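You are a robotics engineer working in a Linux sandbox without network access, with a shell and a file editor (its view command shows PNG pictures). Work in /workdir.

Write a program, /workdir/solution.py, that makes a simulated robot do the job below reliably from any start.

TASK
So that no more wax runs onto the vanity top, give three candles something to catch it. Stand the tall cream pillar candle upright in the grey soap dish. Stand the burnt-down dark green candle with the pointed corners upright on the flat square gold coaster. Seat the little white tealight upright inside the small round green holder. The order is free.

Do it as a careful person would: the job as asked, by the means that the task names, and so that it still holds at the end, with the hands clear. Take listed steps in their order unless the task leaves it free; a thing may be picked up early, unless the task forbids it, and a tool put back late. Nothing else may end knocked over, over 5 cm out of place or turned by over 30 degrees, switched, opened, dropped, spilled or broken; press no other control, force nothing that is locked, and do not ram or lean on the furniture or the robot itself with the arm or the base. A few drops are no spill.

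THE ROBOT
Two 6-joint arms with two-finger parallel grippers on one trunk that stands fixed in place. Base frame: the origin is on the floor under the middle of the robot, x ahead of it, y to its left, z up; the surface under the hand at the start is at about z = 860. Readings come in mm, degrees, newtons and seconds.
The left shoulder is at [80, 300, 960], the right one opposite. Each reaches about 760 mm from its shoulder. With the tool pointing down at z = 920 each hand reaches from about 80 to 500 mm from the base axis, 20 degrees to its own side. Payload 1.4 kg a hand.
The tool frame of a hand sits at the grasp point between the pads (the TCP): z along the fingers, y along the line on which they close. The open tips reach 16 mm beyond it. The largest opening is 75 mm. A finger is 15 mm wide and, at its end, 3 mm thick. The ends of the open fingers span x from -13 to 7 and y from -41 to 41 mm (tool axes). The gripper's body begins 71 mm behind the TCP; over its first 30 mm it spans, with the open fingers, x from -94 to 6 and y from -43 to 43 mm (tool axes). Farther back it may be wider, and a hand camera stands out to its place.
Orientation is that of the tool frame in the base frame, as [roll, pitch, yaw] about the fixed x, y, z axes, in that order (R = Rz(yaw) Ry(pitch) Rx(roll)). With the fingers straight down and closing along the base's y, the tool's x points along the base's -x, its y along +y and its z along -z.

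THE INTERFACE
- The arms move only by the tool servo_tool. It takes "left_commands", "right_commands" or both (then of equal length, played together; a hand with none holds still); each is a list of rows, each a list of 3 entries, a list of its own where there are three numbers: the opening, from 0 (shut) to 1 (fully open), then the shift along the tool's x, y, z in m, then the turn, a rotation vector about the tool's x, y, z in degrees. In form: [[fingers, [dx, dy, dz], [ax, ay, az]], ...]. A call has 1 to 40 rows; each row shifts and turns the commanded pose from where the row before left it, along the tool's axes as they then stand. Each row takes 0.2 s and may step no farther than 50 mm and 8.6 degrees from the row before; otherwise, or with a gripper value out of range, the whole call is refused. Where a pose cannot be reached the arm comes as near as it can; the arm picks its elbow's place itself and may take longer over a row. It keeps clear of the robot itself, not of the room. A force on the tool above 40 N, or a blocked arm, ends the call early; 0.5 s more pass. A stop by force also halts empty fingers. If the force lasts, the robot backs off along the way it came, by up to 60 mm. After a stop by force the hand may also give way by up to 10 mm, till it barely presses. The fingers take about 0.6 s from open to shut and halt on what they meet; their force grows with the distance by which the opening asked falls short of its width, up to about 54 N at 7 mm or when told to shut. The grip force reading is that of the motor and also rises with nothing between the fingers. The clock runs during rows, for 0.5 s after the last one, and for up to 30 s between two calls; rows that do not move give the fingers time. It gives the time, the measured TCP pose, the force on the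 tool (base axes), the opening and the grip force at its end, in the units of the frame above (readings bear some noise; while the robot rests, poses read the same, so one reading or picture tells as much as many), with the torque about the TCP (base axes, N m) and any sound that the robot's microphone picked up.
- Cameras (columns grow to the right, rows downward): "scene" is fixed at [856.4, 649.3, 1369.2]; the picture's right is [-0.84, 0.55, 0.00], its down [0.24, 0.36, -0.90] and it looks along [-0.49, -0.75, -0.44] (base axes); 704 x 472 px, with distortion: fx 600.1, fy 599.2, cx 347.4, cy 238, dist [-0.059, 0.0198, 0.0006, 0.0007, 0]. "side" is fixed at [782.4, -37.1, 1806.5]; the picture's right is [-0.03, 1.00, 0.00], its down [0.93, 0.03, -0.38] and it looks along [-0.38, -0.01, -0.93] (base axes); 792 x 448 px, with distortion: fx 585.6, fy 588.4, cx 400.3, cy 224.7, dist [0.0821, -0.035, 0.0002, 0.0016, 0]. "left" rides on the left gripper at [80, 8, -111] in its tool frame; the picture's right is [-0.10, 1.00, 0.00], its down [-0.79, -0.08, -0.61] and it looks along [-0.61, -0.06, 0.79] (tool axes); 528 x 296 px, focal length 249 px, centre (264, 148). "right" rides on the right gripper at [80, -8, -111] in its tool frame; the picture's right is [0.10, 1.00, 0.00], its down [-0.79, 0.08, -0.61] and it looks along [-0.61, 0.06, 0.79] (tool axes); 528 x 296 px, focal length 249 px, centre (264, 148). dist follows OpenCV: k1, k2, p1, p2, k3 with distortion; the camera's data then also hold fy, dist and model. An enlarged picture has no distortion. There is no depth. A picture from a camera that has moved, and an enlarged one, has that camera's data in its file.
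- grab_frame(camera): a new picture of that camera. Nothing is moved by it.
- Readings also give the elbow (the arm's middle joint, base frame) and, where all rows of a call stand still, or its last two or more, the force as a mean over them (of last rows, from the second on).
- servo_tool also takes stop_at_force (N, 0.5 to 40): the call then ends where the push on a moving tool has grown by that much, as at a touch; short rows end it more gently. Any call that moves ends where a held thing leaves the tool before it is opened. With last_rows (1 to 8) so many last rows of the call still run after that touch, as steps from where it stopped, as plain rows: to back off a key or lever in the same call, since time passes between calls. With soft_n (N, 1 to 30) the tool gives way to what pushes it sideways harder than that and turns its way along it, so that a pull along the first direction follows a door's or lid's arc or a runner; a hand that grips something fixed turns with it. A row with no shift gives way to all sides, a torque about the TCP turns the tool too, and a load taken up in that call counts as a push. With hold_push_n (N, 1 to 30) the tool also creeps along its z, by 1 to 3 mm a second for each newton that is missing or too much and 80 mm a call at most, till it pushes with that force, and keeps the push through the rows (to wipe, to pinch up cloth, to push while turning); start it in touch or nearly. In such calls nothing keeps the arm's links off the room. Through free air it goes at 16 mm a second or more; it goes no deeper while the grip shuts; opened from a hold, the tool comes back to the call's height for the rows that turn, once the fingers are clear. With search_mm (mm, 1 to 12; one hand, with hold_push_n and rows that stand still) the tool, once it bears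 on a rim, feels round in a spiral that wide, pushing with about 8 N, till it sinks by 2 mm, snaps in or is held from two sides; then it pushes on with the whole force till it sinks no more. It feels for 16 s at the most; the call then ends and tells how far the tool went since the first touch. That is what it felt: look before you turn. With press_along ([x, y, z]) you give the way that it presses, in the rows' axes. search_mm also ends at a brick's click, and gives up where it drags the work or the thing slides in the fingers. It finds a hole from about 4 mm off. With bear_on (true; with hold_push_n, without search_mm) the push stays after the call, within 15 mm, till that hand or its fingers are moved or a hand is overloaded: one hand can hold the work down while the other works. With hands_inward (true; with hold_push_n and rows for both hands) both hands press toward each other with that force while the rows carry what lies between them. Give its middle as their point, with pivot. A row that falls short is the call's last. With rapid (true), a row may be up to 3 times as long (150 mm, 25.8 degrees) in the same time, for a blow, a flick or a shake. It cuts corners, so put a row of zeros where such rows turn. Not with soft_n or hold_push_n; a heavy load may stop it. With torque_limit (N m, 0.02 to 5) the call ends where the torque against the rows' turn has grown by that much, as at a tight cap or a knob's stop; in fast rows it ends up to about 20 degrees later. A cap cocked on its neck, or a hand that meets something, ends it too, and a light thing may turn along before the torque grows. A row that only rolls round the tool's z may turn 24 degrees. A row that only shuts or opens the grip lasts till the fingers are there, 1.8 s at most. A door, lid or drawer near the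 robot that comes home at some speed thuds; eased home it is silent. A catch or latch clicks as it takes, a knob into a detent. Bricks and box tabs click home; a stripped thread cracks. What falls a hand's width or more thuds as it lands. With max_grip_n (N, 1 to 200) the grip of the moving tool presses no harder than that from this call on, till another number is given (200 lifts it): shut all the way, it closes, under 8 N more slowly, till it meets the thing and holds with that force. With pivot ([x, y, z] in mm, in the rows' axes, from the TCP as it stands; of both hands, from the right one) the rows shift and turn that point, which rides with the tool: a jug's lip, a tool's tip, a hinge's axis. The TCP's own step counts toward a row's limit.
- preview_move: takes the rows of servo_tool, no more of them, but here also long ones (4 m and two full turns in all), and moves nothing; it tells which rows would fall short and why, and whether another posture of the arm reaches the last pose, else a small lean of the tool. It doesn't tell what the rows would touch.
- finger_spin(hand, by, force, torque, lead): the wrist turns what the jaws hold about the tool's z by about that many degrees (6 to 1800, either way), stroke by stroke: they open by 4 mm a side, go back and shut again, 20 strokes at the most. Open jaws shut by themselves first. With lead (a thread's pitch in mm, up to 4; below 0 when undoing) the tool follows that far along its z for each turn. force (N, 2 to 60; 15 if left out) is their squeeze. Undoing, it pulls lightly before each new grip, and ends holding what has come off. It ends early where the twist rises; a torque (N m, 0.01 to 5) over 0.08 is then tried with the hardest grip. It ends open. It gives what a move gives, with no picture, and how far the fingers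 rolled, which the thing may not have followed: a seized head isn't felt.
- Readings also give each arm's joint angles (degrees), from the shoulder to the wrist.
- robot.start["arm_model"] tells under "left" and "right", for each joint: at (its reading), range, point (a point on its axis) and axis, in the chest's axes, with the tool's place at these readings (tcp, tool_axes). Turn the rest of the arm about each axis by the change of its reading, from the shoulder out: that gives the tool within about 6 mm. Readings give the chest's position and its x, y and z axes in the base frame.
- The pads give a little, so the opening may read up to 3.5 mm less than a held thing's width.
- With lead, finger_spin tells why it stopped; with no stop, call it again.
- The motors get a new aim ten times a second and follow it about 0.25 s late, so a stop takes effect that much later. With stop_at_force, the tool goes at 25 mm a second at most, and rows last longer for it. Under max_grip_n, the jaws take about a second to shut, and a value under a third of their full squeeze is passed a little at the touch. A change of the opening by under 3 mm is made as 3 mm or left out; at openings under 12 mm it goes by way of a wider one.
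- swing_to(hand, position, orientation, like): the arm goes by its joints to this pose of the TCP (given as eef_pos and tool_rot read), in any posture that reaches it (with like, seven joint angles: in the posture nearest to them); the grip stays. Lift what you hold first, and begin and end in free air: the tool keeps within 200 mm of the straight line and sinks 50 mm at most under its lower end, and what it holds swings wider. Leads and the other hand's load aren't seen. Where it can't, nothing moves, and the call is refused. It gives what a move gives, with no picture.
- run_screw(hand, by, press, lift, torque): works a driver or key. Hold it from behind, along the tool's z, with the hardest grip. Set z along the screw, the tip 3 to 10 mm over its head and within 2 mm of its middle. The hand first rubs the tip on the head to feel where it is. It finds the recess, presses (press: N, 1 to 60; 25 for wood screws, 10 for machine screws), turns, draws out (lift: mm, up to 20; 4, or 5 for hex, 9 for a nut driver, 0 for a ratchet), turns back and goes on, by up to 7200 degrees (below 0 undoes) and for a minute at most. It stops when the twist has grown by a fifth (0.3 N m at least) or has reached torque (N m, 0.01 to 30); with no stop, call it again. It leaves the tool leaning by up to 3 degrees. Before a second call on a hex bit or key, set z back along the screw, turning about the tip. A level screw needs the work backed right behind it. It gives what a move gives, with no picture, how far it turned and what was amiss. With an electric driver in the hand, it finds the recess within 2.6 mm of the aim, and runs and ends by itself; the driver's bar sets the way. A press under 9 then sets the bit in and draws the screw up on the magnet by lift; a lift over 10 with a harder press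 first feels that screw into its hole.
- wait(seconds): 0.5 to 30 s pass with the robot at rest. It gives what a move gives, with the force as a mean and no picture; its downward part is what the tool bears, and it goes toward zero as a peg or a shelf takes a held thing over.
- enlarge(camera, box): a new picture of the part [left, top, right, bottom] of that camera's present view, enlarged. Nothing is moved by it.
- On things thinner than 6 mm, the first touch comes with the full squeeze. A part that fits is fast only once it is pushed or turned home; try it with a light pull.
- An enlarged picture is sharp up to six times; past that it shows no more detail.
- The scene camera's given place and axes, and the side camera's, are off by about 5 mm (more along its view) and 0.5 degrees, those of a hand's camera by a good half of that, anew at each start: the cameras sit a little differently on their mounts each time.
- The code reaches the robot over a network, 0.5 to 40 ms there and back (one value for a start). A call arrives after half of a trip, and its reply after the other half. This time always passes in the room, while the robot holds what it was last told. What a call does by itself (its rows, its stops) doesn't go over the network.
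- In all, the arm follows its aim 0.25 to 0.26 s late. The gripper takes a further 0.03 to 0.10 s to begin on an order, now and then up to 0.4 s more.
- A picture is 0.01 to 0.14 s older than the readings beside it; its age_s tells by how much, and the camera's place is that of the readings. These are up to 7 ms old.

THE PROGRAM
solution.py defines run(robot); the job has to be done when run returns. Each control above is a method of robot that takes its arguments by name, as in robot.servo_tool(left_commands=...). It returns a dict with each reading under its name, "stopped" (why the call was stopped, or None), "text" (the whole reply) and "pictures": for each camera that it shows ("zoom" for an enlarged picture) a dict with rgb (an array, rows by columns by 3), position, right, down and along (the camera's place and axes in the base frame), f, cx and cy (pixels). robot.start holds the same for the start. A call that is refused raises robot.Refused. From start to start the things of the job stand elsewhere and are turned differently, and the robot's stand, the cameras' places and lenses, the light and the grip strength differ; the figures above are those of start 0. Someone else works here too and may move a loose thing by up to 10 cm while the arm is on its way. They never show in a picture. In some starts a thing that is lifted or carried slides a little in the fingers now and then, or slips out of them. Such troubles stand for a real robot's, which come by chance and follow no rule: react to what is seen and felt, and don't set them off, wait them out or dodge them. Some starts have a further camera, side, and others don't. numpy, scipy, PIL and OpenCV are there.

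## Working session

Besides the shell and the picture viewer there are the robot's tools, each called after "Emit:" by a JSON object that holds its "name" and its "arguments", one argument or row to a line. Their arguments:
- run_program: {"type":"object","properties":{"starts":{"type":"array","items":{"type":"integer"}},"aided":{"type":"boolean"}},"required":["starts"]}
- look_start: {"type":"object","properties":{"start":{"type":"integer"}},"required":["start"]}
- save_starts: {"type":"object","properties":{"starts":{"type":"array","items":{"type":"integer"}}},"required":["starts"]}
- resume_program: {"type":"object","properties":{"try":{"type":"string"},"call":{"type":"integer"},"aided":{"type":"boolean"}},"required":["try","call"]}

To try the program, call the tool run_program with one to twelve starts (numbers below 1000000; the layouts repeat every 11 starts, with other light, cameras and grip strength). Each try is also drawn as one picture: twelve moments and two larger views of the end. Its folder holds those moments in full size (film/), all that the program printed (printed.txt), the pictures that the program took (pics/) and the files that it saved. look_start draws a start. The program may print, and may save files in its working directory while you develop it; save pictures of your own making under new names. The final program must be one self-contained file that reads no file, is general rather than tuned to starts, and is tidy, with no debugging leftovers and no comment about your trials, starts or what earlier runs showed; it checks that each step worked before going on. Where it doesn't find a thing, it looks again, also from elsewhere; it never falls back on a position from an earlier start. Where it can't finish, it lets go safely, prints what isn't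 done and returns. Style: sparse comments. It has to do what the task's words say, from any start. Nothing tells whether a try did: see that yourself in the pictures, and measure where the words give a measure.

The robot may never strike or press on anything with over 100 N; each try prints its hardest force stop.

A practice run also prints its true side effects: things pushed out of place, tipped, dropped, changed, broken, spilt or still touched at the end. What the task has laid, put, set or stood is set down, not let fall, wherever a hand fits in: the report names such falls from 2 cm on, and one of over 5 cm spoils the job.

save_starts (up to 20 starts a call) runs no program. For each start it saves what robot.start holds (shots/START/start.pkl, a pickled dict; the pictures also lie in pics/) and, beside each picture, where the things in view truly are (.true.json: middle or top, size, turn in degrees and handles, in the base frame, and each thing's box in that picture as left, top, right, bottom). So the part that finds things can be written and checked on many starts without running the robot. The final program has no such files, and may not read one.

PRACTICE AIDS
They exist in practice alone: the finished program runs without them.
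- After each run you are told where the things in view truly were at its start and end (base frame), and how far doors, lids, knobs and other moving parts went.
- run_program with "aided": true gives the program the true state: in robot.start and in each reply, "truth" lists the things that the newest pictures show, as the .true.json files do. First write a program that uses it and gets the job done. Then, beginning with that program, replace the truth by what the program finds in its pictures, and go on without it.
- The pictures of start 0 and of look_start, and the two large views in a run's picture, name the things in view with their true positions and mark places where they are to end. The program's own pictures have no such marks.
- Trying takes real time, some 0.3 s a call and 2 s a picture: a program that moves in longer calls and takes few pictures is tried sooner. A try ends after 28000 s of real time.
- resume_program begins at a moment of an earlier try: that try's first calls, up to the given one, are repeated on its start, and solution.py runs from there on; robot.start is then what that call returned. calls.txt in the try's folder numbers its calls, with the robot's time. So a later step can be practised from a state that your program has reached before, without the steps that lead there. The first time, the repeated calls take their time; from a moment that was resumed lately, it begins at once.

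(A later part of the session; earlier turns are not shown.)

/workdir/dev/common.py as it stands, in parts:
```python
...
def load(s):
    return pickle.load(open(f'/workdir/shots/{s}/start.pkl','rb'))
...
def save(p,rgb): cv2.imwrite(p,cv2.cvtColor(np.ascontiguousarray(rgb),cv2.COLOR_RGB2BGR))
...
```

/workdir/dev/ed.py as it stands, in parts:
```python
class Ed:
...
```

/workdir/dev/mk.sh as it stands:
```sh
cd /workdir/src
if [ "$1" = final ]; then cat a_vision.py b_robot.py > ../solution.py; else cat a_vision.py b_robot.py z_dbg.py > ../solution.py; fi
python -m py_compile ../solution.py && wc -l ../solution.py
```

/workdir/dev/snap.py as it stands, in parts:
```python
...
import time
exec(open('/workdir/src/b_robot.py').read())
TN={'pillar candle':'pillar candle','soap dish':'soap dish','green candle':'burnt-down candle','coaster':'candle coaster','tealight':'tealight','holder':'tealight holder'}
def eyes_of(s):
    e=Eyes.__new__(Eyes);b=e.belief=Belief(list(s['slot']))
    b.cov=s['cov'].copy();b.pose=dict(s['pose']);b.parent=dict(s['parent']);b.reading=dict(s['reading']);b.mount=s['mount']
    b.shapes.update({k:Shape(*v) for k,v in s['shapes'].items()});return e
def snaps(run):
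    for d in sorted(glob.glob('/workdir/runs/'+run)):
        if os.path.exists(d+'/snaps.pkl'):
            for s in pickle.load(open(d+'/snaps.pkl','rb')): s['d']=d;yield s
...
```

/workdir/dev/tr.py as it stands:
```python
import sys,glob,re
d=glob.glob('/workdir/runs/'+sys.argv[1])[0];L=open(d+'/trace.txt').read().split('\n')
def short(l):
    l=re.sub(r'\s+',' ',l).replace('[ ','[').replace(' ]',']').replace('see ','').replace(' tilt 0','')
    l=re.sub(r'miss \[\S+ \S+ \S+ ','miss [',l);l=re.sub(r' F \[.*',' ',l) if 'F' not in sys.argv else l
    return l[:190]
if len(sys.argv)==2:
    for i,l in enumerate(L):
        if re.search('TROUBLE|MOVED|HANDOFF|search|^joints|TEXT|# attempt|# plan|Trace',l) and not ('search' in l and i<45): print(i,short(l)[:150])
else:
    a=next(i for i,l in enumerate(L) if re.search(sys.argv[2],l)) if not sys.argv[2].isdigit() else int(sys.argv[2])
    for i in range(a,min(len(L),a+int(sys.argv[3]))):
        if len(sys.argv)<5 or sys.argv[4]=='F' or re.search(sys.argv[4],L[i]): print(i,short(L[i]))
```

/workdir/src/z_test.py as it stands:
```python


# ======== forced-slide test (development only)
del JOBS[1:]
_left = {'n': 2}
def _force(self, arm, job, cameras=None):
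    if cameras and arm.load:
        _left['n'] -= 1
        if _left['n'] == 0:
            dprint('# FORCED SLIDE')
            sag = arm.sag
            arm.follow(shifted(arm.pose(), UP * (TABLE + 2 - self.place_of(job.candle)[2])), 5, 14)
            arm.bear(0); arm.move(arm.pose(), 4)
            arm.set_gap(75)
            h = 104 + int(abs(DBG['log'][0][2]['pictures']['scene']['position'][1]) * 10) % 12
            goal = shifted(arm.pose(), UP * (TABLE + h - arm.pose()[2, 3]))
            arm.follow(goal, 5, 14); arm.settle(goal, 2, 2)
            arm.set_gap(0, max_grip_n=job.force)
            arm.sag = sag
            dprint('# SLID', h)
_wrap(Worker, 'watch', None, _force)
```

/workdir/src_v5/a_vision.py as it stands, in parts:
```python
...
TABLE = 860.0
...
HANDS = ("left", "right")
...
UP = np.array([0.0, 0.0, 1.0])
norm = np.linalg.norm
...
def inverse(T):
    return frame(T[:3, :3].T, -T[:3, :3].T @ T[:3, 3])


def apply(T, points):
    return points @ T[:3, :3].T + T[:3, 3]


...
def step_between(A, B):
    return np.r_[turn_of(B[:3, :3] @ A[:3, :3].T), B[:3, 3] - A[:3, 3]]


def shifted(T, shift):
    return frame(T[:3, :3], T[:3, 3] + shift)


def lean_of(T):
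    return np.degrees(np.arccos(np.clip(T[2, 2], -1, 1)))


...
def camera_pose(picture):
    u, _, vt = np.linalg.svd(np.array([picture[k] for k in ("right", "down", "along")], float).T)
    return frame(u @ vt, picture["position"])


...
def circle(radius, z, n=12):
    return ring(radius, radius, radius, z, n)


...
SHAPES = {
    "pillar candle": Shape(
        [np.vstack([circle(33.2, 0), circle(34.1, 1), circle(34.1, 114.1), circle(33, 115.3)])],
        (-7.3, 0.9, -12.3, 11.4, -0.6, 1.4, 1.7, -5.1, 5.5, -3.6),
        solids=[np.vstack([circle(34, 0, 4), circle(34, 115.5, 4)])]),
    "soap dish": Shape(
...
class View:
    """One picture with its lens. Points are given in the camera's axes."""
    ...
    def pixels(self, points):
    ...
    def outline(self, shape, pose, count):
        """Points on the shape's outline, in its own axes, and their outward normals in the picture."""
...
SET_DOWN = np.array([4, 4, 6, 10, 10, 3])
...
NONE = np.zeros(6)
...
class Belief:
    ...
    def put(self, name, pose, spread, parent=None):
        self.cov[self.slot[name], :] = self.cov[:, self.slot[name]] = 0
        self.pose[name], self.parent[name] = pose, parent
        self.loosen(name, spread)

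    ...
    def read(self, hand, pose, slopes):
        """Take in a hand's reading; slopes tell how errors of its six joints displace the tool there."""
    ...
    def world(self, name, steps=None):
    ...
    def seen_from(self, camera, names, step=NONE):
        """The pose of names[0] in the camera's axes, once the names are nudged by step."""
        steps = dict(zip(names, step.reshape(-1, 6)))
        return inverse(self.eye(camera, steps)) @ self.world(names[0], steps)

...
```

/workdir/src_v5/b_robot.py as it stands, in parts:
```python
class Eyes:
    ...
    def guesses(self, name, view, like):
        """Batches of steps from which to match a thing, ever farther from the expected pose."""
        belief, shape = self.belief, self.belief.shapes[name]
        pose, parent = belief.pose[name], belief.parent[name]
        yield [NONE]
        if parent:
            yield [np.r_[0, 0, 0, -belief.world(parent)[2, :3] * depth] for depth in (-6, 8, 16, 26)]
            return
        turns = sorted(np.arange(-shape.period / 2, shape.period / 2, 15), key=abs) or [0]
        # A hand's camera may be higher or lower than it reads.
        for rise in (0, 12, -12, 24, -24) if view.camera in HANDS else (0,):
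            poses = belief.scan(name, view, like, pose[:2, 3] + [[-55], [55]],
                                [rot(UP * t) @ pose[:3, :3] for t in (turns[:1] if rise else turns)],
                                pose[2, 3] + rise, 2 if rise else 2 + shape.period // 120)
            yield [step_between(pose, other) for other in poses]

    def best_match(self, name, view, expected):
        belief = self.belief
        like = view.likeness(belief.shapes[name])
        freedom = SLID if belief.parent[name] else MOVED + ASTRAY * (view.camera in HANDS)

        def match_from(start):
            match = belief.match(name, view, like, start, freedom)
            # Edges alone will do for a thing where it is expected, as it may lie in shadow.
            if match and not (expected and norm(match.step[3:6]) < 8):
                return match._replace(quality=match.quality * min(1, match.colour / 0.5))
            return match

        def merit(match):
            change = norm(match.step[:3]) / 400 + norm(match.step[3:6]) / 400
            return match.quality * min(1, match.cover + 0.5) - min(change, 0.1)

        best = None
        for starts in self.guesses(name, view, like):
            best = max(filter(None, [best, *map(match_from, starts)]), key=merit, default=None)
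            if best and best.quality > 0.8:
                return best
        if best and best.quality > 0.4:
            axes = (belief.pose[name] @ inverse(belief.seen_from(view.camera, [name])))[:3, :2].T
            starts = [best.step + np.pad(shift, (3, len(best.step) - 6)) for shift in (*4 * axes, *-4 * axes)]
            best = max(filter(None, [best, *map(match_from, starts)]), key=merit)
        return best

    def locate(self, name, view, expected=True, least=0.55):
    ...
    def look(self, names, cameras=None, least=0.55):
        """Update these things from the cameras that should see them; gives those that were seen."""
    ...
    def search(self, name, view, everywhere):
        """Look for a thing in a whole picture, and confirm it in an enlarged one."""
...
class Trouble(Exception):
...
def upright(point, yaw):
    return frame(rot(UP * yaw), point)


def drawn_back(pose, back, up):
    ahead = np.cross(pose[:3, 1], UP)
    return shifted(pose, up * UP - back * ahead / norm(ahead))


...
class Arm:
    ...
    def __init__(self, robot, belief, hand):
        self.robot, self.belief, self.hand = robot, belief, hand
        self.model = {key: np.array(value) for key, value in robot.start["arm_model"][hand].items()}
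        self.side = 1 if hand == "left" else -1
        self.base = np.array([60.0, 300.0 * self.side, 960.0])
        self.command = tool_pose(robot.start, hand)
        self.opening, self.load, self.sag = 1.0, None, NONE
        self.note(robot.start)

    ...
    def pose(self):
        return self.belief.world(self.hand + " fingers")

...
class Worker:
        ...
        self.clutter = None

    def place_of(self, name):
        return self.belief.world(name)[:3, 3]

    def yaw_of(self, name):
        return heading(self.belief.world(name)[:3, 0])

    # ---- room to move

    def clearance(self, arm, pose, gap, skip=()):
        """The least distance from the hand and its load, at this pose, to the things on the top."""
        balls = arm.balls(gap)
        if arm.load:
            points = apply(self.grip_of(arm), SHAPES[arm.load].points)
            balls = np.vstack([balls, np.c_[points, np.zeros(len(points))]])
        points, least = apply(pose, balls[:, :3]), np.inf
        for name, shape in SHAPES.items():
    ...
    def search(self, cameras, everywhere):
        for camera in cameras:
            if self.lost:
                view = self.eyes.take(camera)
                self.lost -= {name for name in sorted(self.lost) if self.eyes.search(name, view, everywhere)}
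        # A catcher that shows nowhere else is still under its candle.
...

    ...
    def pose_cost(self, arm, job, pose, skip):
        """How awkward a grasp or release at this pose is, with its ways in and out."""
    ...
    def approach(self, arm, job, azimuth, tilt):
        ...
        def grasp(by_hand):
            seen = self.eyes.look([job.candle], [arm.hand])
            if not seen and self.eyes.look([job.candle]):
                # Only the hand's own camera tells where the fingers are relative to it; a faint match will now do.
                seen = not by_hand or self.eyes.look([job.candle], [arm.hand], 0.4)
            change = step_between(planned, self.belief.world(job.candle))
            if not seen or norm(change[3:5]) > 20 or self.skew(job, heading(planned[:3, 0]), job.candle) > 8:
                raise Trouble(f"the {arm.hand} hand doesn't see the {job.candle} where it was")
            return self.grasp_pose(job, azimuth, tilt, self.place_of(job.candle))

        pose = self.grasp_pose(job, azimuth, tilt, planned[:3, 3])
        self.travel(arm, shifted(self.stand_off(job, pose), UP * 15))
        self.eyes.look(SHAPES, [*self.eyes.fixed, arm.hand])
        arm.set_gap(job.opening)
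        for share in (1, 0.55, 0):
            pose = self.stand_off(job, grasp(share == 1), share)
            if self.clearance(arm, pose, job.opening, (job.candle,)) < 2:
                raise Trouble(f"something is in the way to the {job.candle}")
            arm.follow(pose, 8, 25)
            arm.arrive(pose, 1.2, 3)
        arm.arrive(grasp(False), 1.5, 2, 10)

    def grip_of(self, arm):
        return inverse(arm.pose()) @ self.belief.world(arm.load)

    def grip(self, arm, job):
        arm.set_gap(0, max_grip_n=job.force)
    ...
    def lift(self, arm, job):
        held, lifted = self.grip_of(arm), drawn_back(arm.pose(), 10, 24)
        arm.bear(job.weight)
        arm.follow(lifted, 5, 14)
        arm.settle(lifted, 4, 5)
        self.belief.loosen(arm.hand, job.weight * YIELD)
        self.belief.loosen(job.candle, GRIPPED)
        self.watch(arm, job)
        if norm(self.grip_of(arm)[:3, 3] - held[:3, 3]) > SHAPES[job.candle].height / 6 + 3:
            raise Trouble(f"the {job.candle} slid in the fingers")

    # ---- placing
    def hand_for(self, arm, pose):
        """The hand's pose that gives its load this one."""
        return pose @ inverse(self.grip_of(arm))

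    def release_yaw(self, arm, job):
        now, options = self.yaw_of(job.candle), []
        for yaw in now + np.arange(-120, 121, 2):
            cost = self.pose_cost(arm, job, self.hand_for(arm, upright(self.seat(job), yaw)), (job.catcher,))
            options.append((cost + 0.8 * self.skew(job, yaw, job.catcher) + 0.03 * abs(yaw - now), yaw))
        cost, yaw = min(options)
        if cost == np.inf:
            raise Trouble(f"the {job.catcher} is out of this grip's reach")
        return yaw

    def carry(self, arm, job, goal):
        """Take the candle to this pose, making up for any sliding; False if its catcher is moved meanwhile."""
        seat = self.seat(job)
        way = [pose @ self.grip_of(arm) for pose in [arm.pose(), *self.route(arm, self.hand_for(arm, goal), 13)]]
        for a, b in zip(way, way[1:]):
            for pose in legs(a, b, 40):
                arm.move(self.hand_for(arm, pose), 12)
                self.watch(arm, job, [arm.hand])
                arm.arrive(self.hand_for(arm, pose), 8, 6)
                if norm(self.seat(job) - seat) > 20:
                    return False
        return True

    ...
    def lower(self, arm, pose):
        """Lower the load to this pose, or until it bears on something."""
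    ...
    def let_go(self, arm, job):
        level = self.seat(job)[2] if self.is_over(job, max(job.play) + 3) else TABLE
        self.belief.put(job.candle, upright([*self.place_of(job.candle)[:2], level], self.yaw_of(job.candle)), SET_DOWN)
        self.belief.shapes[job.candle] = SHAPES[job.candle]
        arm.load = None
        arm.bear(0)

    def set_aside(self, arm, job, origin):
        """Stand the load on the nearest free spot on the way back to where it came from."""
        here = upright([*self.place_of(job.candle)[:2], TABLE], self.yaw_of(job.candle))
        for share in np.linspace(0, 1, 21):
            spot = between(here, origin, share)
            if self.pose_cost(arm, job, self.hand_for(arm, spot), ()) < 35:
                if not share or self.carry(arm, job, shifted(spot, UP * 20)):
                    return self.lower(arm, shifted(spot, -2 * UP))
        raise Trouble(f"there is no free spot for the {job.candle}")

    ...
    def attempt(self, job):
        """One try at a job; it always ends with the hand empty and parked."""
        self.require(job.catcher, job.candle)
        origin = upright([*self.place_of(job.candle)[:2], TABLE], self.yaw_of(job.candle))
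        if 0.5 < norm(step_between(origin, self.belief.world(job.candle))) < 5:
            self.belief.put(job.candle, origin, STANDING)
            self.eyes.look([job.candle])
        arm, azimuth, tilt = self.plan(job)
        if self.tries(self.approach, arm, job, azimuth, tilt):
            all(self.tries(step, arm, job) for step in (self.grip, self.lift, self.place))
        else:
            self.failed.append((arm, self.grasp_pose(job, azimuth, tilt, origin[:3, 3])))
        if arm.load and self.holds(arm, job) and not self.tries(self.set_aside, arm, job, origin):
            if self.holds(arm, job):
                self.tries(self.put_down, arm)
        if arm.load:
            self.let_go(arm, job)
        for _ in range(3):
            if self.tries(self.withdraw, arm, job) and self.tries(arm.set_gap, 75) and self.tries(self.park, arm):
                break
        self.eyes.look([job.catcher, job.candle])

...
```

```bash
cd /workdir/dev; python - <<'EOF'
from ed import Ed
r=Ed('b_robot.py')
r("""            yield [np.r_[0, 0, 0, -belief.world(parent)[2, :3] * depth] for depth in (-6, 8, 16, 26)]
""","""            depths = -6, *np.arange(8, shape.height / 2 + 1, 9)
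            yield [np.r_[0, 0, 0, -belief.world(parent)[2, :3] * depth] for depth in depths]
""")
r("""            if best and best.quality > 0.8:
                return best
""","""            # A held candle's sides still match when it has slid along them.
            if best and best.quality > (0.9 if belief.parent[name] else 0.8):
                return best
""")
r("""        self.opening, self.load, self.sag = 1.0, None, NONE
""","""        self.opening, self.sag = 1.0, NONE
        self.load = self.first_grip = None
""")
r("""        self.eyes.look([job.candle], [arm.hand])

    @staticmethod
    def holds(arm, job):
        return arm.gap > job.width - 22 and arm.squeeze > 3

    def watch(self, arm, job, cameras=None):
        \"\"\"Check by feel and sight how the load sits in the fingers, and where its catcher is now.\"\"\"
        if not self.holds(arm, job):
            raise Trouble(f"the {job.candle} slipped out")
        self.lost = {job.catcher} - self.eyes.look([job.catcher, job.candle], cameras)
        if cameras:
            self.lost -= self.eyes.look(self.lost)
        self.search([*self.eyes.fixed, *HANDS], False)

    def lift(self, arm, job):
        held, lifted = self.grip_of(arm), drawn_back(arm.pose(), 10, 24)
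""","""        self.eyes.look([job.candle], [arm.hand])
        arm.first_grip = self.grip_of(arm)

    @staticmethod
    def holds(arm, job):
        return arm.gap > job.width - 22 and arm.squeeze > 3

    def require_grip(self, arm):
        if norm(step_between(arm.first_grip, self.grip_of(arm))[3:]) > SHAPES[arm.load].height / 6 + 3:
            raise Trouble(f"the {arm.load} slid in the fingers")

    def watch(self, arm, job, closely=True):
        \"\"\"Check by feel and sight how the load sits in the fingers, and where its catcher is now.\"\"\"
        if not self.holds(arm, job):
            raise Trouble(f"the {job.candle} slipped out")
        # The hand's own camera comes first: to the others, a slide looks like an error of the arm.
        both = [job.catcher, job.candle]
        seen = self.eyes.look([job.candle] if closely else both, [arm.hand])
        seen |= self.eyes.look(both if closely else {job.catcher} - seen)
        self.lost = {job.catcher} - seen
        self.search([*self.eyes.fixed, *HANDS], False)

    def lift(self, arm, job):
        lifted = drawn_back(arm.pose(), 10, 24)
""")
r("""        self.watch(arm, job)
        if norm(self.grip_of(arm)[:3, 3] - held[:3, 3]) > SHAPES[job.candle].height / 6 + 3:
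            raise Trouble(f"the {job.candle} slid in the fingers")
""","""        self.watch(arm, job)
        self.require_grip(arm)
""")
r("""                self.watch(arm, job, [arm.hand])
""","""                self.watch(arm, job, closely=False)
                if self.has_room(arm, job, self.standing(job)):
                    self.require_grip(arm)
""")
r("""    def release_yaw(self, arm, job):
""","""    def has_room(self, arm, job, spot):
        return self.pose_cost(arm, job, self.hand_for(arm, spot), ()) < 35

    def release_yaw(self, arm, job):
""")
r("""        here = upright([*self.place_of(job.candle)[:2], TABLE], self.yaw_of(job.candle))
""","""        here = self.standing(job)
""")
r("""            if self.pose_cost(arm, job, self.hand_for(arm, spot), ()) < 35:
                if not share or self.carry(arm, job, shifted(spot, UP * 20)):
                    return self.lower(arm, shifted(spot, -2 * UP))
""","""            if self.has_room(arm, job, spot) and (not share or self.carry(arm, job, shifted(spot, UP * 20))):
                return self.lower(arm, shifted(spot, -2 * UP))
""")
r("""        self.belief.put(job.candle, upright([*self.place_of(job.candle)[:2], level], self.yaw_of(job.candle)), SET_DOWN)
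""","""        self.belief.put(job.candle, self.standing(job, level), SET_DOWN)
""")
r("""        origin = upright([*self.place_of(job.candle)[:2], TABLE], self.yaw_of(job.candle))
""","""        origin = self.standing(job)
""")
r("""    # ---- room to move
""","""    def standing(self, job, level=TABLE):
        \"\"\"The candle's pose if it stood upright at this level, right under where it is.\"\"\"
        return upright([*self.place_of(job.candle)[:2], level], self.yaw_of(job.candle))

    # ---- room to move
""")
EOF
cd ..; diff <(cat src_v5/b_robot.py) src/b_robot.py | grep -c '^[<>]'
python - <<'EOF'
import re
s=open('/workdir/src/z_test.py').read()
s=s.replace("def _force(self, arm, job, cameras=None):\n    if cameras and arm.load:","def _force(self, arm, job, closely=True):\n    if not closely and arm.load:")
s=s.replace("h = 104 + int","h = 98 + int")
open('/workdir/src/z_test.py','w').write(s)
EOF
cat src/a_vision.py src/b_robot.py src/z_dbg.py src/z_test.py > solution.py; python -m py_compile solution.py; cat dev/snap.py | head -40
```

```text
51
# snap.py RUN [name-prefix] [cam] [t0 t1] : run the present locate() on stored moments
from obsv import *
import time
exec(open('/workdir/src/b_robot.py').read())
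TN={'pillar candle':'pillar candle','soap dish':'soap dish','green candle':'burnt-down candle','coaster':'candle coaster','tealight':'tealight','holder':'tealight holder'}
def eyes_of(s):
    e=Eyes.__new__(Eyes);b=e.belief=Belief(list(s['slot']))
    b.cov=s['cov'].copy();b.pose=dict(s['pose']);b.parent=dict(s['parent']);b.reading=dict(s['reading']);b.mount=s['mount']
    b.shapes.update({k:Shape(*v) for k,v in s['shapes'].items()});return e
def snaps(run):
    for d in sorted(glob.glob('/workdir/runs/'+run)):
        if os.path.exists(d+'/snaps.pkl'):
            for s in pickle.load(open(d+'/snaps.pkl','rb')): s['d']=d;yield s
import os
if __name__=='__main__':
    a=sys.argv[1:]+['']*5;np.set_printoptions(precision=1);ims=[]
    for s in snaps(a[0]):
        if not s['name'].startswith(a[1]) or not s['cam'].startswith(a[2]) or (a[3] and not int(a[3])<=s['t']<=int(a[4])): continue
        e=eyes_of(s);b=e.belief;p=pic(s['d'],s['n']);v=View(s['cam'],p);got={};bm=e.best_match;ex=b.explain
        e.best_match=lambda *x:got.setdefault('m',bm(*x));b.explain=lambda *x:got.setdefault('x',ex(*x))
        t0=time.time();ok=e.locate(s['name'],v,*s['args']);m=got['m'];t=s['truth'].get(TN[s['name']]);W=b.world(s['name'])
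        print('t%d'%s['t'],s['name'][:6],s['cam'],'held'*bool(b.parent[s['name']]),'was',s['ok'],'%.2f'%(s['q'] or 0),'now',ok,m and '%.2f c%.2f'%(m.quality,m.cover),got.get('x',[''])[0] or '',t and apply(W,np.array([0,0,t['size'][2]/2]))-t['centre'],step_between(np.eye(4),b.pose[s['cam']]) if s['cam'] in HANDS and ok else '','%.1fs'%(time.time()-t0))
        px=v.pixels(apply(b.seen_from(s['cam'],[s['name']]),v.outline(b.shapes[s['name']],b.seen_from(s['cam'],[s['name']]),60)[0]))
        ims.append(crop((255*(p['rgb']/255)**.7).astype(np.uint8),px,260,px))
    save('/tmp/a.png',grid(ims[:18],6))
```

```bash
cd /workdir/dev; python snap.py '026_*' pillar left | cut -c1-170; cat > t5.py <<'EOF'
from snap import *
import json
from PIL import Image
np.set_printoptions(precision=1,suppress=True)
s=[s for s in snaps('026_start104') if s['t']==51][0];ims=[]
for n in ('069','074','086'):
    e=eyes_of(s);b=e.belief;f='/workdir/runs/022_start104/pics/%s_left'%n
    p=json.load(open(f+'.json'));p['rgb']=np.array(Image.open(f+'.png').convert('RGB'));v=View('left',p)
    b.reading['left']=camera_pose(p)@inverse(b.mount['left']);was=b.pose['pillar candle']
    m=e.best_match('pillar candle',v,True);ok=e.locate('pillar candle',v)
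    W=b.world('pillar candle');print(n,ok,'%.2f'%m.quality,step_between(was,b.pose['pillar candle']),W[:3,3],lean_of(W))
    S=b.seen_from('left',['pillar candle']);px=v.pixels(apply(S,v.outline(b.shapes['pillar candle'],S,60)[0]));im=p['rgb'].copy()
    for u in px: cv2.circle(im,tuple(map(int,u)),2,(255,0,0),-1)
    ims.append(im)
Image.fromarray(np.hstack(ims)).save('/tmp/a.png')
EOF
python t5.py
```

```text
t46 pillar left held was True 0.96 now True 0.96 c0.68 pillar candle [  0.4  -3.9 -18.3] [-0.2  0.6 -0.4  9.7 -6.5 13.7] 0.7s
t91 pillar left held was True 0.70 now True 0.88 c0.64 pillar candle [-9.1 -1.3 -0. ] [ 0.8  3.7  0.3 11.5  1.1  1.6] 1.0s
t94 pillar left held was True 0.92 now True 0.90 c0.64 pillar candle [-8.4 -0.2  2.2] [ 0.8  3.8  0.3 11.2  1.1  1.1] 0.7s
t51 pillar left held was True 0.72 now True 0.98 c0.57 pillar candle [1.3 6.1 0.1] [-0.4  0.9  0.5 -2.1  6.6 -0.3] 0.7s
t110 pillar left held was True 0.97 now True 0.97 c0.74 pillar candle [  2.    5.4 -13.8] [-0.5  0.9 -0.   5.3  4.8 12.6] 0.2s
069 True 0.91 [-0.   0.2  0.  -0.6  0.   0.5] [615.8 165.6 894.8] 0.23090915335453538
074 True 0.92 [ 0.2  1.6 -0.1 33.2 -0.2 33.8] [591.8 185.2 863. ] 0.4615368515859676
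086 True 0.97 [ 0.   4.  -0.  36.2  0.  30.5] [593.1 187.9 862.5] 3.7229318518115906
```

View /tmp/a.png

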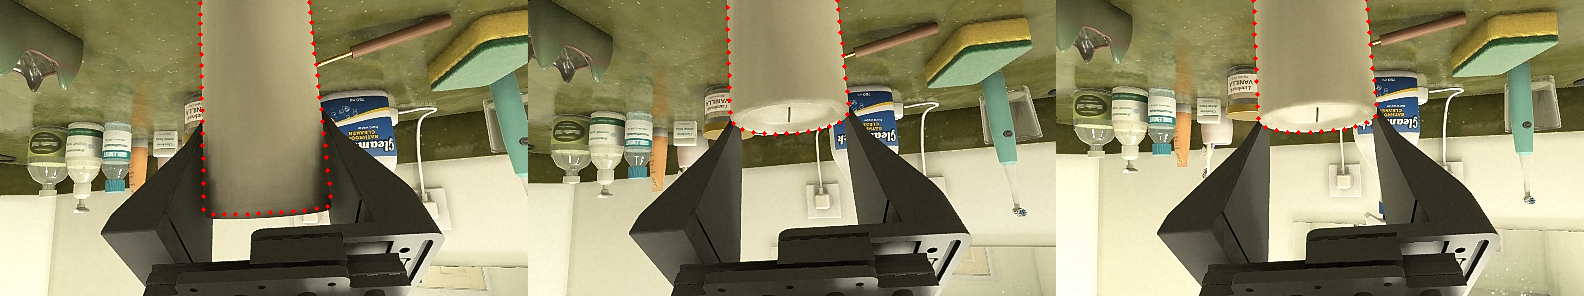

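Emit:
{"name": "run_program", "arguments": {
  "starts": [104,102,106,109],
  "aided": true
}}

```text
start 104: the program ran to its end; ended at 188 s after 181 calls; force stops 0; side effects: none; picture: runs/027_start104/film.png
truly, at the start (base frame, mm): pillar candle middle [625.0, 158.0, 919.0], turned -75.0 degrees; soap dish middle [434.0, 319.0, 872.0], turned -9.0 degrees; burnt-down candle middle [600.0, -32.0, 892.0], turned -90.0 degrees; candle coaster middle [540.0, -170.0, 861.0], turned -90.0 degrees; tealight middle [457.0, 69.0, 868.0], turned -150.0 degrees; tealight holder top [378.0, 89.0, 868.0], turned -174.0 degrees; lighter safety slide middle [440.0, -434.0, 882.0], slid to 0.0 (shut 0.0, open 10.0); candle lighter middle [440.0, -504.0, 870.0], turned -90.0 degrees; plastic scraper middle [520.0, -435.0, 867.0], turned -90.0 degrees; lighter button middle [440.0, -484.0, 884.0], slid to -0.0 (shut 0.0, open 5.0); tealight holder middle [378.0, 89.0, 873.0], turned -174.0 degrees; small dish middle [655.0, -295.0, 875.0], turned -90.0 degrees; corner cabinet drawer middle [650.0, -455.0, 737.0], slid to 0.0 (shut 0.0, open 615.0); hair dryer middle [716.0, -539.0, 883.0], turned -90.0 degrees; face cloth middle [468.0, 648.0, 863.0], its own corners [[375.0, 745.0, 863.0], [369.0, 561.0, 864.0], [555.0, 554.0, 863.0], [560.0, 738.0, 863.0]], 100% lying open; bath oil bottle middle [789.0, -291.0, 919.0], turned -125.0 degrees
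truly, at the end (base frame, mm): pillar candle middle [434.0, 320.0, 929.0], turned -60.0 degrees; soap dish middle [434.0, 319.0, 872.0], turned -9.0 degrees; burnt-down candle middle [600.0, -32.0, 892.0], turned -90.0 degrees; candle coaster middle [540.0, -170.0, 861.0], turned -90.0 degrees; tealight middle [457.0, 69.0, 868.0], turned -150.0 degrees; tealight holder top [378.0, 89.0, 868.0], turned -174.0 degrees; candle lighter middle [440.0, -504.0, 870.0], turned -90.0 degrees; lighter button middle [440.0, -484.0, 884.0], slid to -0.0 (shut 0.0, open 5.0); tealight holder middle [378.0, 89.0, 873.0], turned -174.0 degrees; plastic scraper middle [520.0, -435.0, 867.0], turned -90.0 degrees; small dish middle [655.0, -295.0, 875.0], turned -90.0 degrees; face cloth middle [468.0, 648.0, 863.0], its own corners [[375.0, 745.0, 863.0], [369.0, 561.0, 864.0], [555.0, 554.0, 863.0], [560.0, 738.0, 863.0]], 100% lying open; vanity light switch middle [150.0, -735.0, 1175.0], turned to 25.0 degrees (shut -25.0, open 25.0)
truly, parts that move: lighter safety slide slides from 0 (shut) to 10 (open) mm: 0 at the start, 0 to 0 on the way, 0 at the end; lighter button slides from 0 (shut) to 5 (open) mm: -0 at the start, -0 to -0 on the way, -0 at the end; corner cabinet drawer slides from 0 (shut) to 615 (open) mm: 0 at the start, 0 to 0 on the way, 0 at the end; cool shot button slides from 0 (shut) to 4 (open) mm: -0 at the start, -0 to -0 on the way, -0 at the end; vanity light switch turns from -25 (shut) to 25 (open) degrees: 25 at the start, 25 to 25 on the way, 25 at the end; top vanity drawer slides from 0 (shut) to 615 (open) mm: 0 at the start, 0 to 0 on the way, 0 at the end; candle warmer switch slides from 0 (shut) to 17 (open) mm: 0 at the start, 0 to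 0 on the way, 0 at the end; spray bottle trigger turns from 0 (shut) to 20 (open) degrees: -0 at the start, -0 to -0 on the way, -0 at the end
Hitch: the pillar candle slid in the fingers
Done: the pillar candle onto the soap dish
calls 181 pics 107 clock 185.8 cpu 65

start 102: the program ran to its end; ended at 222 s after 193 calls; force stops 0; side effects: none; picture: runs/027_start102/film.png
truly, at the start (base frame, mm): pillar candle middle [617.0, 230.0, 919.0], turned 68.0 degrees; soap dish middle [412.0, 340.0, 872.0], turned 60.0 degrees; burnt-down candle middle [600.0, 18.0, 892.0], turned -90.0 degrees; candle coaster middle [540.0, -120.0, 861.0], turned -90.0 degrees; tealight middle [433.0, 9.0, 868.0], turned -47.0 degrees; tealight holder top [410.0, 114.0, 868.0], turned -121.0 degrees; lighter safety slide middle [440.0, -384.0, 882.0], slid to 0.0 (shut 0.0, open 10.0); candle lighter middle [440.0, -454.0, 870.0], turned -90.0 degrees; lighter button middle [440.0, -434.0, 884.0], slid to -0.0 (shut 0.0, open 5.0); plastic scraper middle [520.0, -385.0, 867.0], turned -90.0 degrees; tealight holder middle [410.0, 114.0, 873.0], turned -121.0 degrees; small dish middle [655.0, -245.0, 875.0], turned -90.0 degrees; corner cabinet drawer middle [650.0, -405.0, 737.0], slid to 0.0 (shut 0.0, open 615.0); hair dryer middle [716.0, -489.0, 883.0], turned -90.0 degrees; cool shot button middle [701.0, -508.0, 887.0], slid to -0.0 (shut 0.0, open 4.0); bath oil bottle middle [789.0, -241.0, 919.0], turned -125.0 degrees
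truly, at the end (base frame, mm): pillar candle middle [411.0, 339.0, 929.0], turned 82.0 degrees; soap dish middle [412.0, 340.0, 872.0], turned 60.0 degrees; burnt-down candle middle [600.0, 18.0, 892.0], turned -90.0 degrees; candle coaster middle [540.0, -120.0, 861.0], turned -90.0 degrees; tealight middle [433.0, 9.0, 868.0], turned -47.0 degrees; tealight holder top [410.0, 114.0, 868.0], turned -121.0 degrees; lighter button middle [440.0, -434.0, 884.0], slid to -0.0 (shut 0.0, open 5.0); candle lighter middle [440.0, -454.0, 870.0], turned -90.0 degrees; tealight holder middle [410.0, 114.0, 873.0], turned -121.0 degrees; plastic scraper middle [520.0, -385.0, 867.0], turned -90.0 degrees; small dish middle [655.0, -245.0, 875.0], turned -90.0 degrees; hair dryer middle [716.0, -489.0, 883.0], turned -90.0 degrees
truly, parts that move: lighter safety slide slides from 0 (shut) to 10 (open) mm: 0 at the start, 0 to 0 on the way, 0 at the end; lighter button slides from 0 (shut) to 5 (open) mm: -0 at the start, -0 to -0 on the way, -0 at the end; corner cabinet drawer slides from 0 (shut) to 615 (open) mm: 0 at the start, 0 to 0 on the way, 0 at the end; cool shot button slides from 0 (shut) to 4 (open) mm: -0 at the start, -0 to -0 on the way, -0 at the end; top vanity drawer slides from 0 (shut) to 615 (open) mm: 0 at the start, 0 to 0 on the way, 0 at the end
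Hitch: the pillar candle slid in the fingers
Done: the pillar candle onto the soap dish
calls 193 pics 118 clock 217.8 cpu 97

start 106: the program ran to its end; ended at 224 s after 186 calls; force stops 0; side effects: none; picture: runs/027_start106/film.png
truly, at the start (base frame, mm): pillar candle middle [652.0, 143.0, 919.0], turned 12.0 degrees; soap dish middle [457.0, 234.0, 872.0], turned 97.0 degrees; burnt-down candle middle [650.0, -82.0, 892.0], turned -90.0 degrees; candle coaster middle [590.0, -220.0, 861.0], turned -90.0 degrees; tealight middle [500.0, -175.0, 868.0], turned 36.0 degrees; tealight holder top [481.0, 77.0, 868.0], turned 166.0 degrees; lighter safety slide middle [490.0, -484.0, 882.0], slid to 0.0 (shut 0.0, open 10.0); candle lighter middle [490.0, -554.0, 870.0], turned -90.0 degrees; plastic scraper middle [570.0, -485.0, 867.0], turned -90.0 degrees; lighter button middle [490.0, -534.0, 884.0], slid to -0.0 (shut 0.0, open 5.0); tealight holder middle [481.0, 77.0, 873.0], turned 166.0 degrees; small dish middle [705.0, -345.0, 875.0], turned -90.0 degrees; face cloth middle [518.0, 598.0, 863.0], its own corners [[425.0, 695.0, 863.0], [419.0, 511.0, 864.0], [605.0, 504.0, 863.0], [610.0, 688.0, 863.0]], 100% lying open; corner cabinet drawer middle [700.0, -505.0, 737.0], slid to 0.0 (shut 0.0, open 615.0); hair dryer middle [766.0, -589.0, 883.0], turned -90.0 degrees; bath oil bottle middle [839.0, -341.0, 919.0], turned -125.0 degrees
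truly, at the end (base frame, mm): pillar candle middle [457.0, 235.0, 929.0], turned 29.0 degrees; soap dish middle [457.0, 234.0, 872.0], turned 97.0 degrees; burnt-down candle middle [650.0, -82.0, 892.0], turned -90.0 degrees; candle coaster middle [590.0, -220.0, 861.0], turned -90.0 degrees; tealight middle [500.0, -175.0, 868.0], turned 36.0 degrees; tealight holder top [481.0, 77.0, 868.0], turned 166.0 degrees; lighter safety slide middle [490.0, -484.0, 882.0], slid to 0.0 (shut 0.0, open 10.0); candle lighter middle [490.0, -554.0, 870.0], turned -90.0 degrees; lighter button middle [490.0, -534.0, 884.0], slid to -0.0 (shut 0.0, open 5.0); tealight holder middle [481.0, 77.0, 873.0], turned 166.0 degrees; plastic scraper middle [570.0, -485.0, 867.0], turned -90.0 degrees; face cloth middle [518.0, 598.0, 863.0], its own corners [[425.0, 695.0, 863.0], [419.0, 511.0, 864.0], [605.0, 504.0, 863.0], [610.0, 688.0, 863.0]], 100% lying open
truly, parts that move: lighter safety slide slides from 0 (shut) to 10 (open) mm: 0 at the start, 0 to 0 on the way, 0 at the end; lighter button slides from 0 (shut) to 5 (open) mm: -0 at the start, -0 to -0 on the way, -0 at the end; corner cabinet drawer slides from 0 (shut) to 615 (open) mm: 0 at the start, 0 to 0 on the way, 0 at the end; top vanity drawer slides from 0 (shut) to 615 (open) mm: 0 at the start, 0 to 0 on the way, 0 at the end; second vanity drawer slides from 0 (shut) to 615 (open) mm: 0 at the start, 0 to 0 on the way, 0 at the end; spray bottle trigger turns from 0 (shut) to 20 (open) degrees: -0 at the start, -0 to -0 on the way, -0 at the end
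Hitch: the left hand doesn't see the pillar candle where it was
Hitch: the pillar candle slid in the fingers
Done: the pillar candle onto the soap dish
calls 186 pics 105 clock 219.7 cpu 81

start 109: the program ran to its end; ended at 116 s after 104 calls; force stops 0; side effects: none; picture: runs/027_start109/film.png
truly, at the start (base frame, mm): pillar candle middle [575.0, 198.0, 919.0], turned 91.0 degrees; soap dish middle [464.0, 305.0, 872.0], turned 4.0 degrees; burnt-down candle middle [600.0, 18.0, 892.0], turned -90.0 degrees; candle coaster middle [540.0, -120.0, 861.0], turned -90.0 degrees; tealight middle [398.0, 36.0, 868.0], turned -136.0 degrees; tealight holder top [490.0, 107.0, 868.0], turned -165.0 degrees; lighter safety slide middle [440.0, -384.0, 882.0], slid to 0.0 (shut 0.0, open 10.0); candle lighter middle [440.0, -454.0, 870.0], turned -90.0 degrees; lighter button middle [440.0, -434.0, 884.0], slid to -0.0 (shut 0.0, open 5.0); plastic scraper middle [520.0, -385.0, 867.0], turned -90.0 degrees; small dish middle [655.0, -245.0, 875.0], turned -90.0 degrees; tealight holder middle [490.0, 107.0, 873.0], turned -165.0 degrees; corner cabinet drawer middle [650.0, -405.0, 737.0], slid to 0.0 (shut 0.0, open 615.0); hair dryer middle [716.0, -489.0, 883.0], turned -90.0 degrees; cool shot button middle [701.0, -508.0, 887.0], slid to -0.0 (shut 0.0, open 4.0); bath oil bottle middle [789.0, -241.0, 919.0], turned -125.0 degrees
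truly, at the end (base frame, mm): pillar candle middle [464.0, 306.0, 929.0], turned 102.0 degrees; soap dish middle [464.0, 305.0, 872.0], turned 4.0 degrees; burnt-down candle middle [600.0, 18.0, 892.0], turned -90.0 degrees; candle coaster middle [540.0, -120.0, 861.0], turned -90.0 degrees; tealight middle [398.0, 36.0, 868.0], turned -136.0 degrees; tealight holder top [490.0, 107.0, 868.0], turned -165.0 degrees; lighter button middle [440.0, -434.0, 884.0], slid to -0.0 (shut 0.0, open 5.0); candle lighter middle [440.0, -454.0, 870.0], turned -90.0 degrees; plastic scraper middle [520.0, -385.0, 867.0], turned -90.0 degrees; tealight holder middle [490.0, 107.0, 873.0], turned -165.0 degrees; small dish middle [655.0, -245.0, 875.0], turned -90.0 degrees; hair dryer middle [716.0, -489.0, 883.0], turned -90.0 degrees
truly, parts that move: lighter safety slide slides from 0 (shut) to 10 (open) mm: 0 at the start, 0 to 0 on the way, 0 at the end; lighter button slides from 0 (shut) to 5 (open) mm: -0 at the start, -0 to -0 on the way, -0 at the end; corner cabinet drawer slides from 0 (shut) to 615 (open) mm: 0 at the start, 0 to 0 on the way, 0 at the end; cool shot button slides from 0 (shut) to 4 (open) mm: -0 at the start, -0 to -0 on the way, -0 at the end; top vanity drawer slides from 0 (shut) to 615 (open) mm: 0 at the start, 0 to 0 on the way, 0 at the end
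side camera dropped
Done: the pillar candle onto the soap dish
calls 104 pics 58 clock 113.3 cpu 35
```

```bash
cd /workdir/dev; for s in 104 102 106 109; do echo == $s; python tr.py 027_start$s 'SLID ' 16 'mv|pillar|#' | cut -c1-150; done
```

```text
== 104
119 # SLID 104
120  t64 c74 pillar left q0.96 c0.64 k0.9 ok MOVED [576.4 191.2 861.] yaw1 lean0.2 d26.7 err [2.3 6. 0.5] H [-0.4 0.8 0.4 -2.3 7.3 0.4]
123 # TROUBLE the pillar candle slid in the fingers
124 # set_aside left pillar candle [628.6 163.2 860.]
125 # lower left [576.4 191.2 858.]
126  c77 94s mv l n5 at [579.8 191.4 965.3] miss [1.5 0.4 4.2] sag [-1.9 -0.6 -2.9] gap 63.2 50.6 
127  c78 95s mv l n1 at [579.8 191.4 965.4] miss [1.5 0.4 4.3] sag [-1.9 -0.4 -2.9] gap 63.2 50.9 
128  c79 96s mv l n2 at [579.4 191.5 965.3] miss [1.1 0.5 4.2] sag [-0.6 -0.6 -2.5] gap 63.2 51.0 
129 # let_go left pillar candle
130 # withdraw left pillar candle
131  c80 98s mv l n5 at [579.2 191.9 964.6] miss [-0.2 0.4 -0.7] sag [-0. -0. -0.] gap 63.2 50.9 
132  c81 99s mv l n1 at [579.2 192. 964.6] miss [-0.2 0.5 -0.7] sag [-0. -0. -0.] gap 75.0 0.2 
133  c82 101s mv l n3 at [552.4 196.8 969.9] miss [-0.6 -0.2 0.4] sag [-0. 0.1 -0.3] gap 75.0 0.0 
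134  c83 102s mv l n3 at [526.7 202.2 974.9] miss [-0.1 0.4 0.3] sag [-0. 0.1 -0.4] gap 75.0 0.0 
== 102
159 # SLID 106
160  t92 c95 pillar left q0.92 c0.65 k0.9 ok MOVED [559.4 248.6 860.] yaw2 lean0.4 d32.4 err [-7.2 0.5 -0.5] H [0.9 3.7 0.3 11. 3.7 3.]
163 # TROUBLE the pillar candle slid in the fingers
164 # set_aside left pillar candle [611.5 229. 860.]
165 # lower left [559.4 248.6 858.]
166  c98 126s mv l n8 at [558.8 249.6 969.5] miss [-0.1 0.9 4.2] sag [-1.4 -1.2 -2.1] gap 63.7 56.3 
167  c99 128s mv l n5 at [559.1 249.1 968.1] miss [0.2 0.5 2.8] sag [-1.2 -1.2 -2.1] gap 63.7 56.4 
168  c100 129s mv l n1 at [559.1 249.3 968.] miss [0.2 0.7 2.7] sag [-0.9 -1.2 -2.1] gap 63.7 57.1 
169 # let_go left pillar candle
170 # withdraw left pillar candle
171  c101 131s mv l n5 at [558.9 249.5 967.8] miss [-0.2 0.2 -0.3] sag [-0. -0. -0.] gap 63.7 56.6 
172  c102 132s mv l n1 at [558.9 249.4 967.8] miss [-0.2 0.1 -0.3] sag [-0. -0. -0.] gap 74.8 0.0 
173  c103 134s mv l n3 at [531.7 251.7 973.7] miss [-0.7 0.1 1.] sag [-0. 0.1 -0.3] gap 74.8 0.0 
174  c104 135s mv l n3 at [505.8 254.4 977.9] miss [0. 0.4 0.2] sag [-0.2 0.4 -0.6] gap 74.8 0.1 
== 106
150 # SLID 102
151  t84 c84 pillar left q0.87 c0.57 k0.9 ok MOVED [616.4 100. 861.2] yaw0 lean0.2 d23.6 err [0.5 1.2 0.7] H [0.6 -0.3 0.1 -3. 2. -2.4]
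154 # TROUBLE the pillar candle slid in the fingers
155 # set_aside left pillar candle [661.5 73.3 860.]
156 # lower left [616.4 100. 858.]
157  c87 122s mv l n8 at [620.3 98.4 963.5] miss [1.9 -1. 4.7] sag [-2.1 -1.1 -3.1] gap 63.4 59.8 
158  c88 123s mv l n1 at [620.2 98.5 963.6] miss [1.8 -0.9 4.7] sag [-2.1 -1. -2.7] gap 63.4 60.1 
159  c89 124s mv l n3 at [620. 98.9 963.4] miss [1.6 -0.5 4.5] sag [-2. -1.1 -2.] gap 63.4 59.7 
160 # let_go left pillar candle
161 # withdraw left pillar candle
162  c90 127s mv l n7 at [619.6 98.7 962.4] miss [-0.4 -0.2 -1.] sag [-0. -0.5 0.4] gap 63.4 59.9 
163  c91 128s mv l n1 at [619.6 98.9 962.4] miss [-0.4 0. -1.] sag [-0. -0.5 0.4] gap 74.9 0.0 
164  c92 130s mv l n3 at [594.9 108.2 968.1] miss [0.5 0.3 0.7] sag [-0. -0.4 0.3] gap 74.9 0.1 
165  c93 131s mv l n3 at [568.9 117.3 973.6] miss [-0.4 0.5 1.2] sag [0.1 -0.4 0.3] gap 74.9 0.0 
== 109
95 # SLID 99
96  t43 c63 pillar left q0.93 c0.69 k1.0 ok MOVED [530.4 222.2 858.5] yaw4 lean0.1 d27.8 err [-3.6 -1.7 -2.] H [1. 2.3 4.9 3. -0.9 8.5]
98  c65 82s mv l n15 at [542.6 222.8 1006.2] miss [3. 0. 1.5] sag [-1.4 -1.4 -1.5] gap 63.4 53.0 
99  c66 83s mv l n4 at [514.1 252.1 1008.4] miss [-0.1 2.7 3.7] sag [-1.4 -1. -1.8] gap 63.4 52.4 
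100  t45 c67 pillar left q0.95 c0.69 k1.0 ok [512.2 251.6 906.1] yaw7 lean0.1 d0.1 err [-1.7 -1.4 -0.4] H [1. 2.3 4.9 2.5 -0.8 8.6]
102  c69 85s mv l n3 at [488.7 276.7 1006.1] miss [-0. 0.9 1.3] sag [-1.3 -1.2 -1.7] gap 63.4 52.2 
103  t47 c70 pillar left q0.95 c0.69 k1.0 ok [487.1 276.7 903.8] yaw10 lean0.2 d0.1 err [-2.1 -0.2 -0.7] H [1. 2.3 4.9 2.5 -0.6 8.4]
105  c72 87s mv l n3 at [461.5 299.9 1007.8] miss [-1.7 -2.4 3.] sag [-1. -1.3 -1.8] gap 63.4 53.1 
106  t49 c73 pillar left q0.93 c0.69 k1.0 ok [459.9 299. 905.5] yaw13 lean0.3 d0.0 err [-1.2 0.4 0.] H [1. 2.3 4.8 2.3 -0.5 8.3]
108  c75 89s mv l n2 at [462.9 303. 1002.5] miss [-0.4 0.6 1.5] sag [-0.9 -1.2 -1.9] gap 63.4 52.8 
109  t51 c76 pillar left q0.95 c0.69 k1.0 ok [460.9 303.5 900.] yaw13 lean0.2 d0.1 err [-2.1 0.3 -1.5] H [1. 2.3 4.9 2.3 -0.5 8.2]
```

```bash
cd /workdir; mv src/z_test.py dev/z_test.py; cp -r src src_v6; bash dev/mk.sh; grep -c "FORCED" solution.py
```

```text
1361 ../solution.py
0
```

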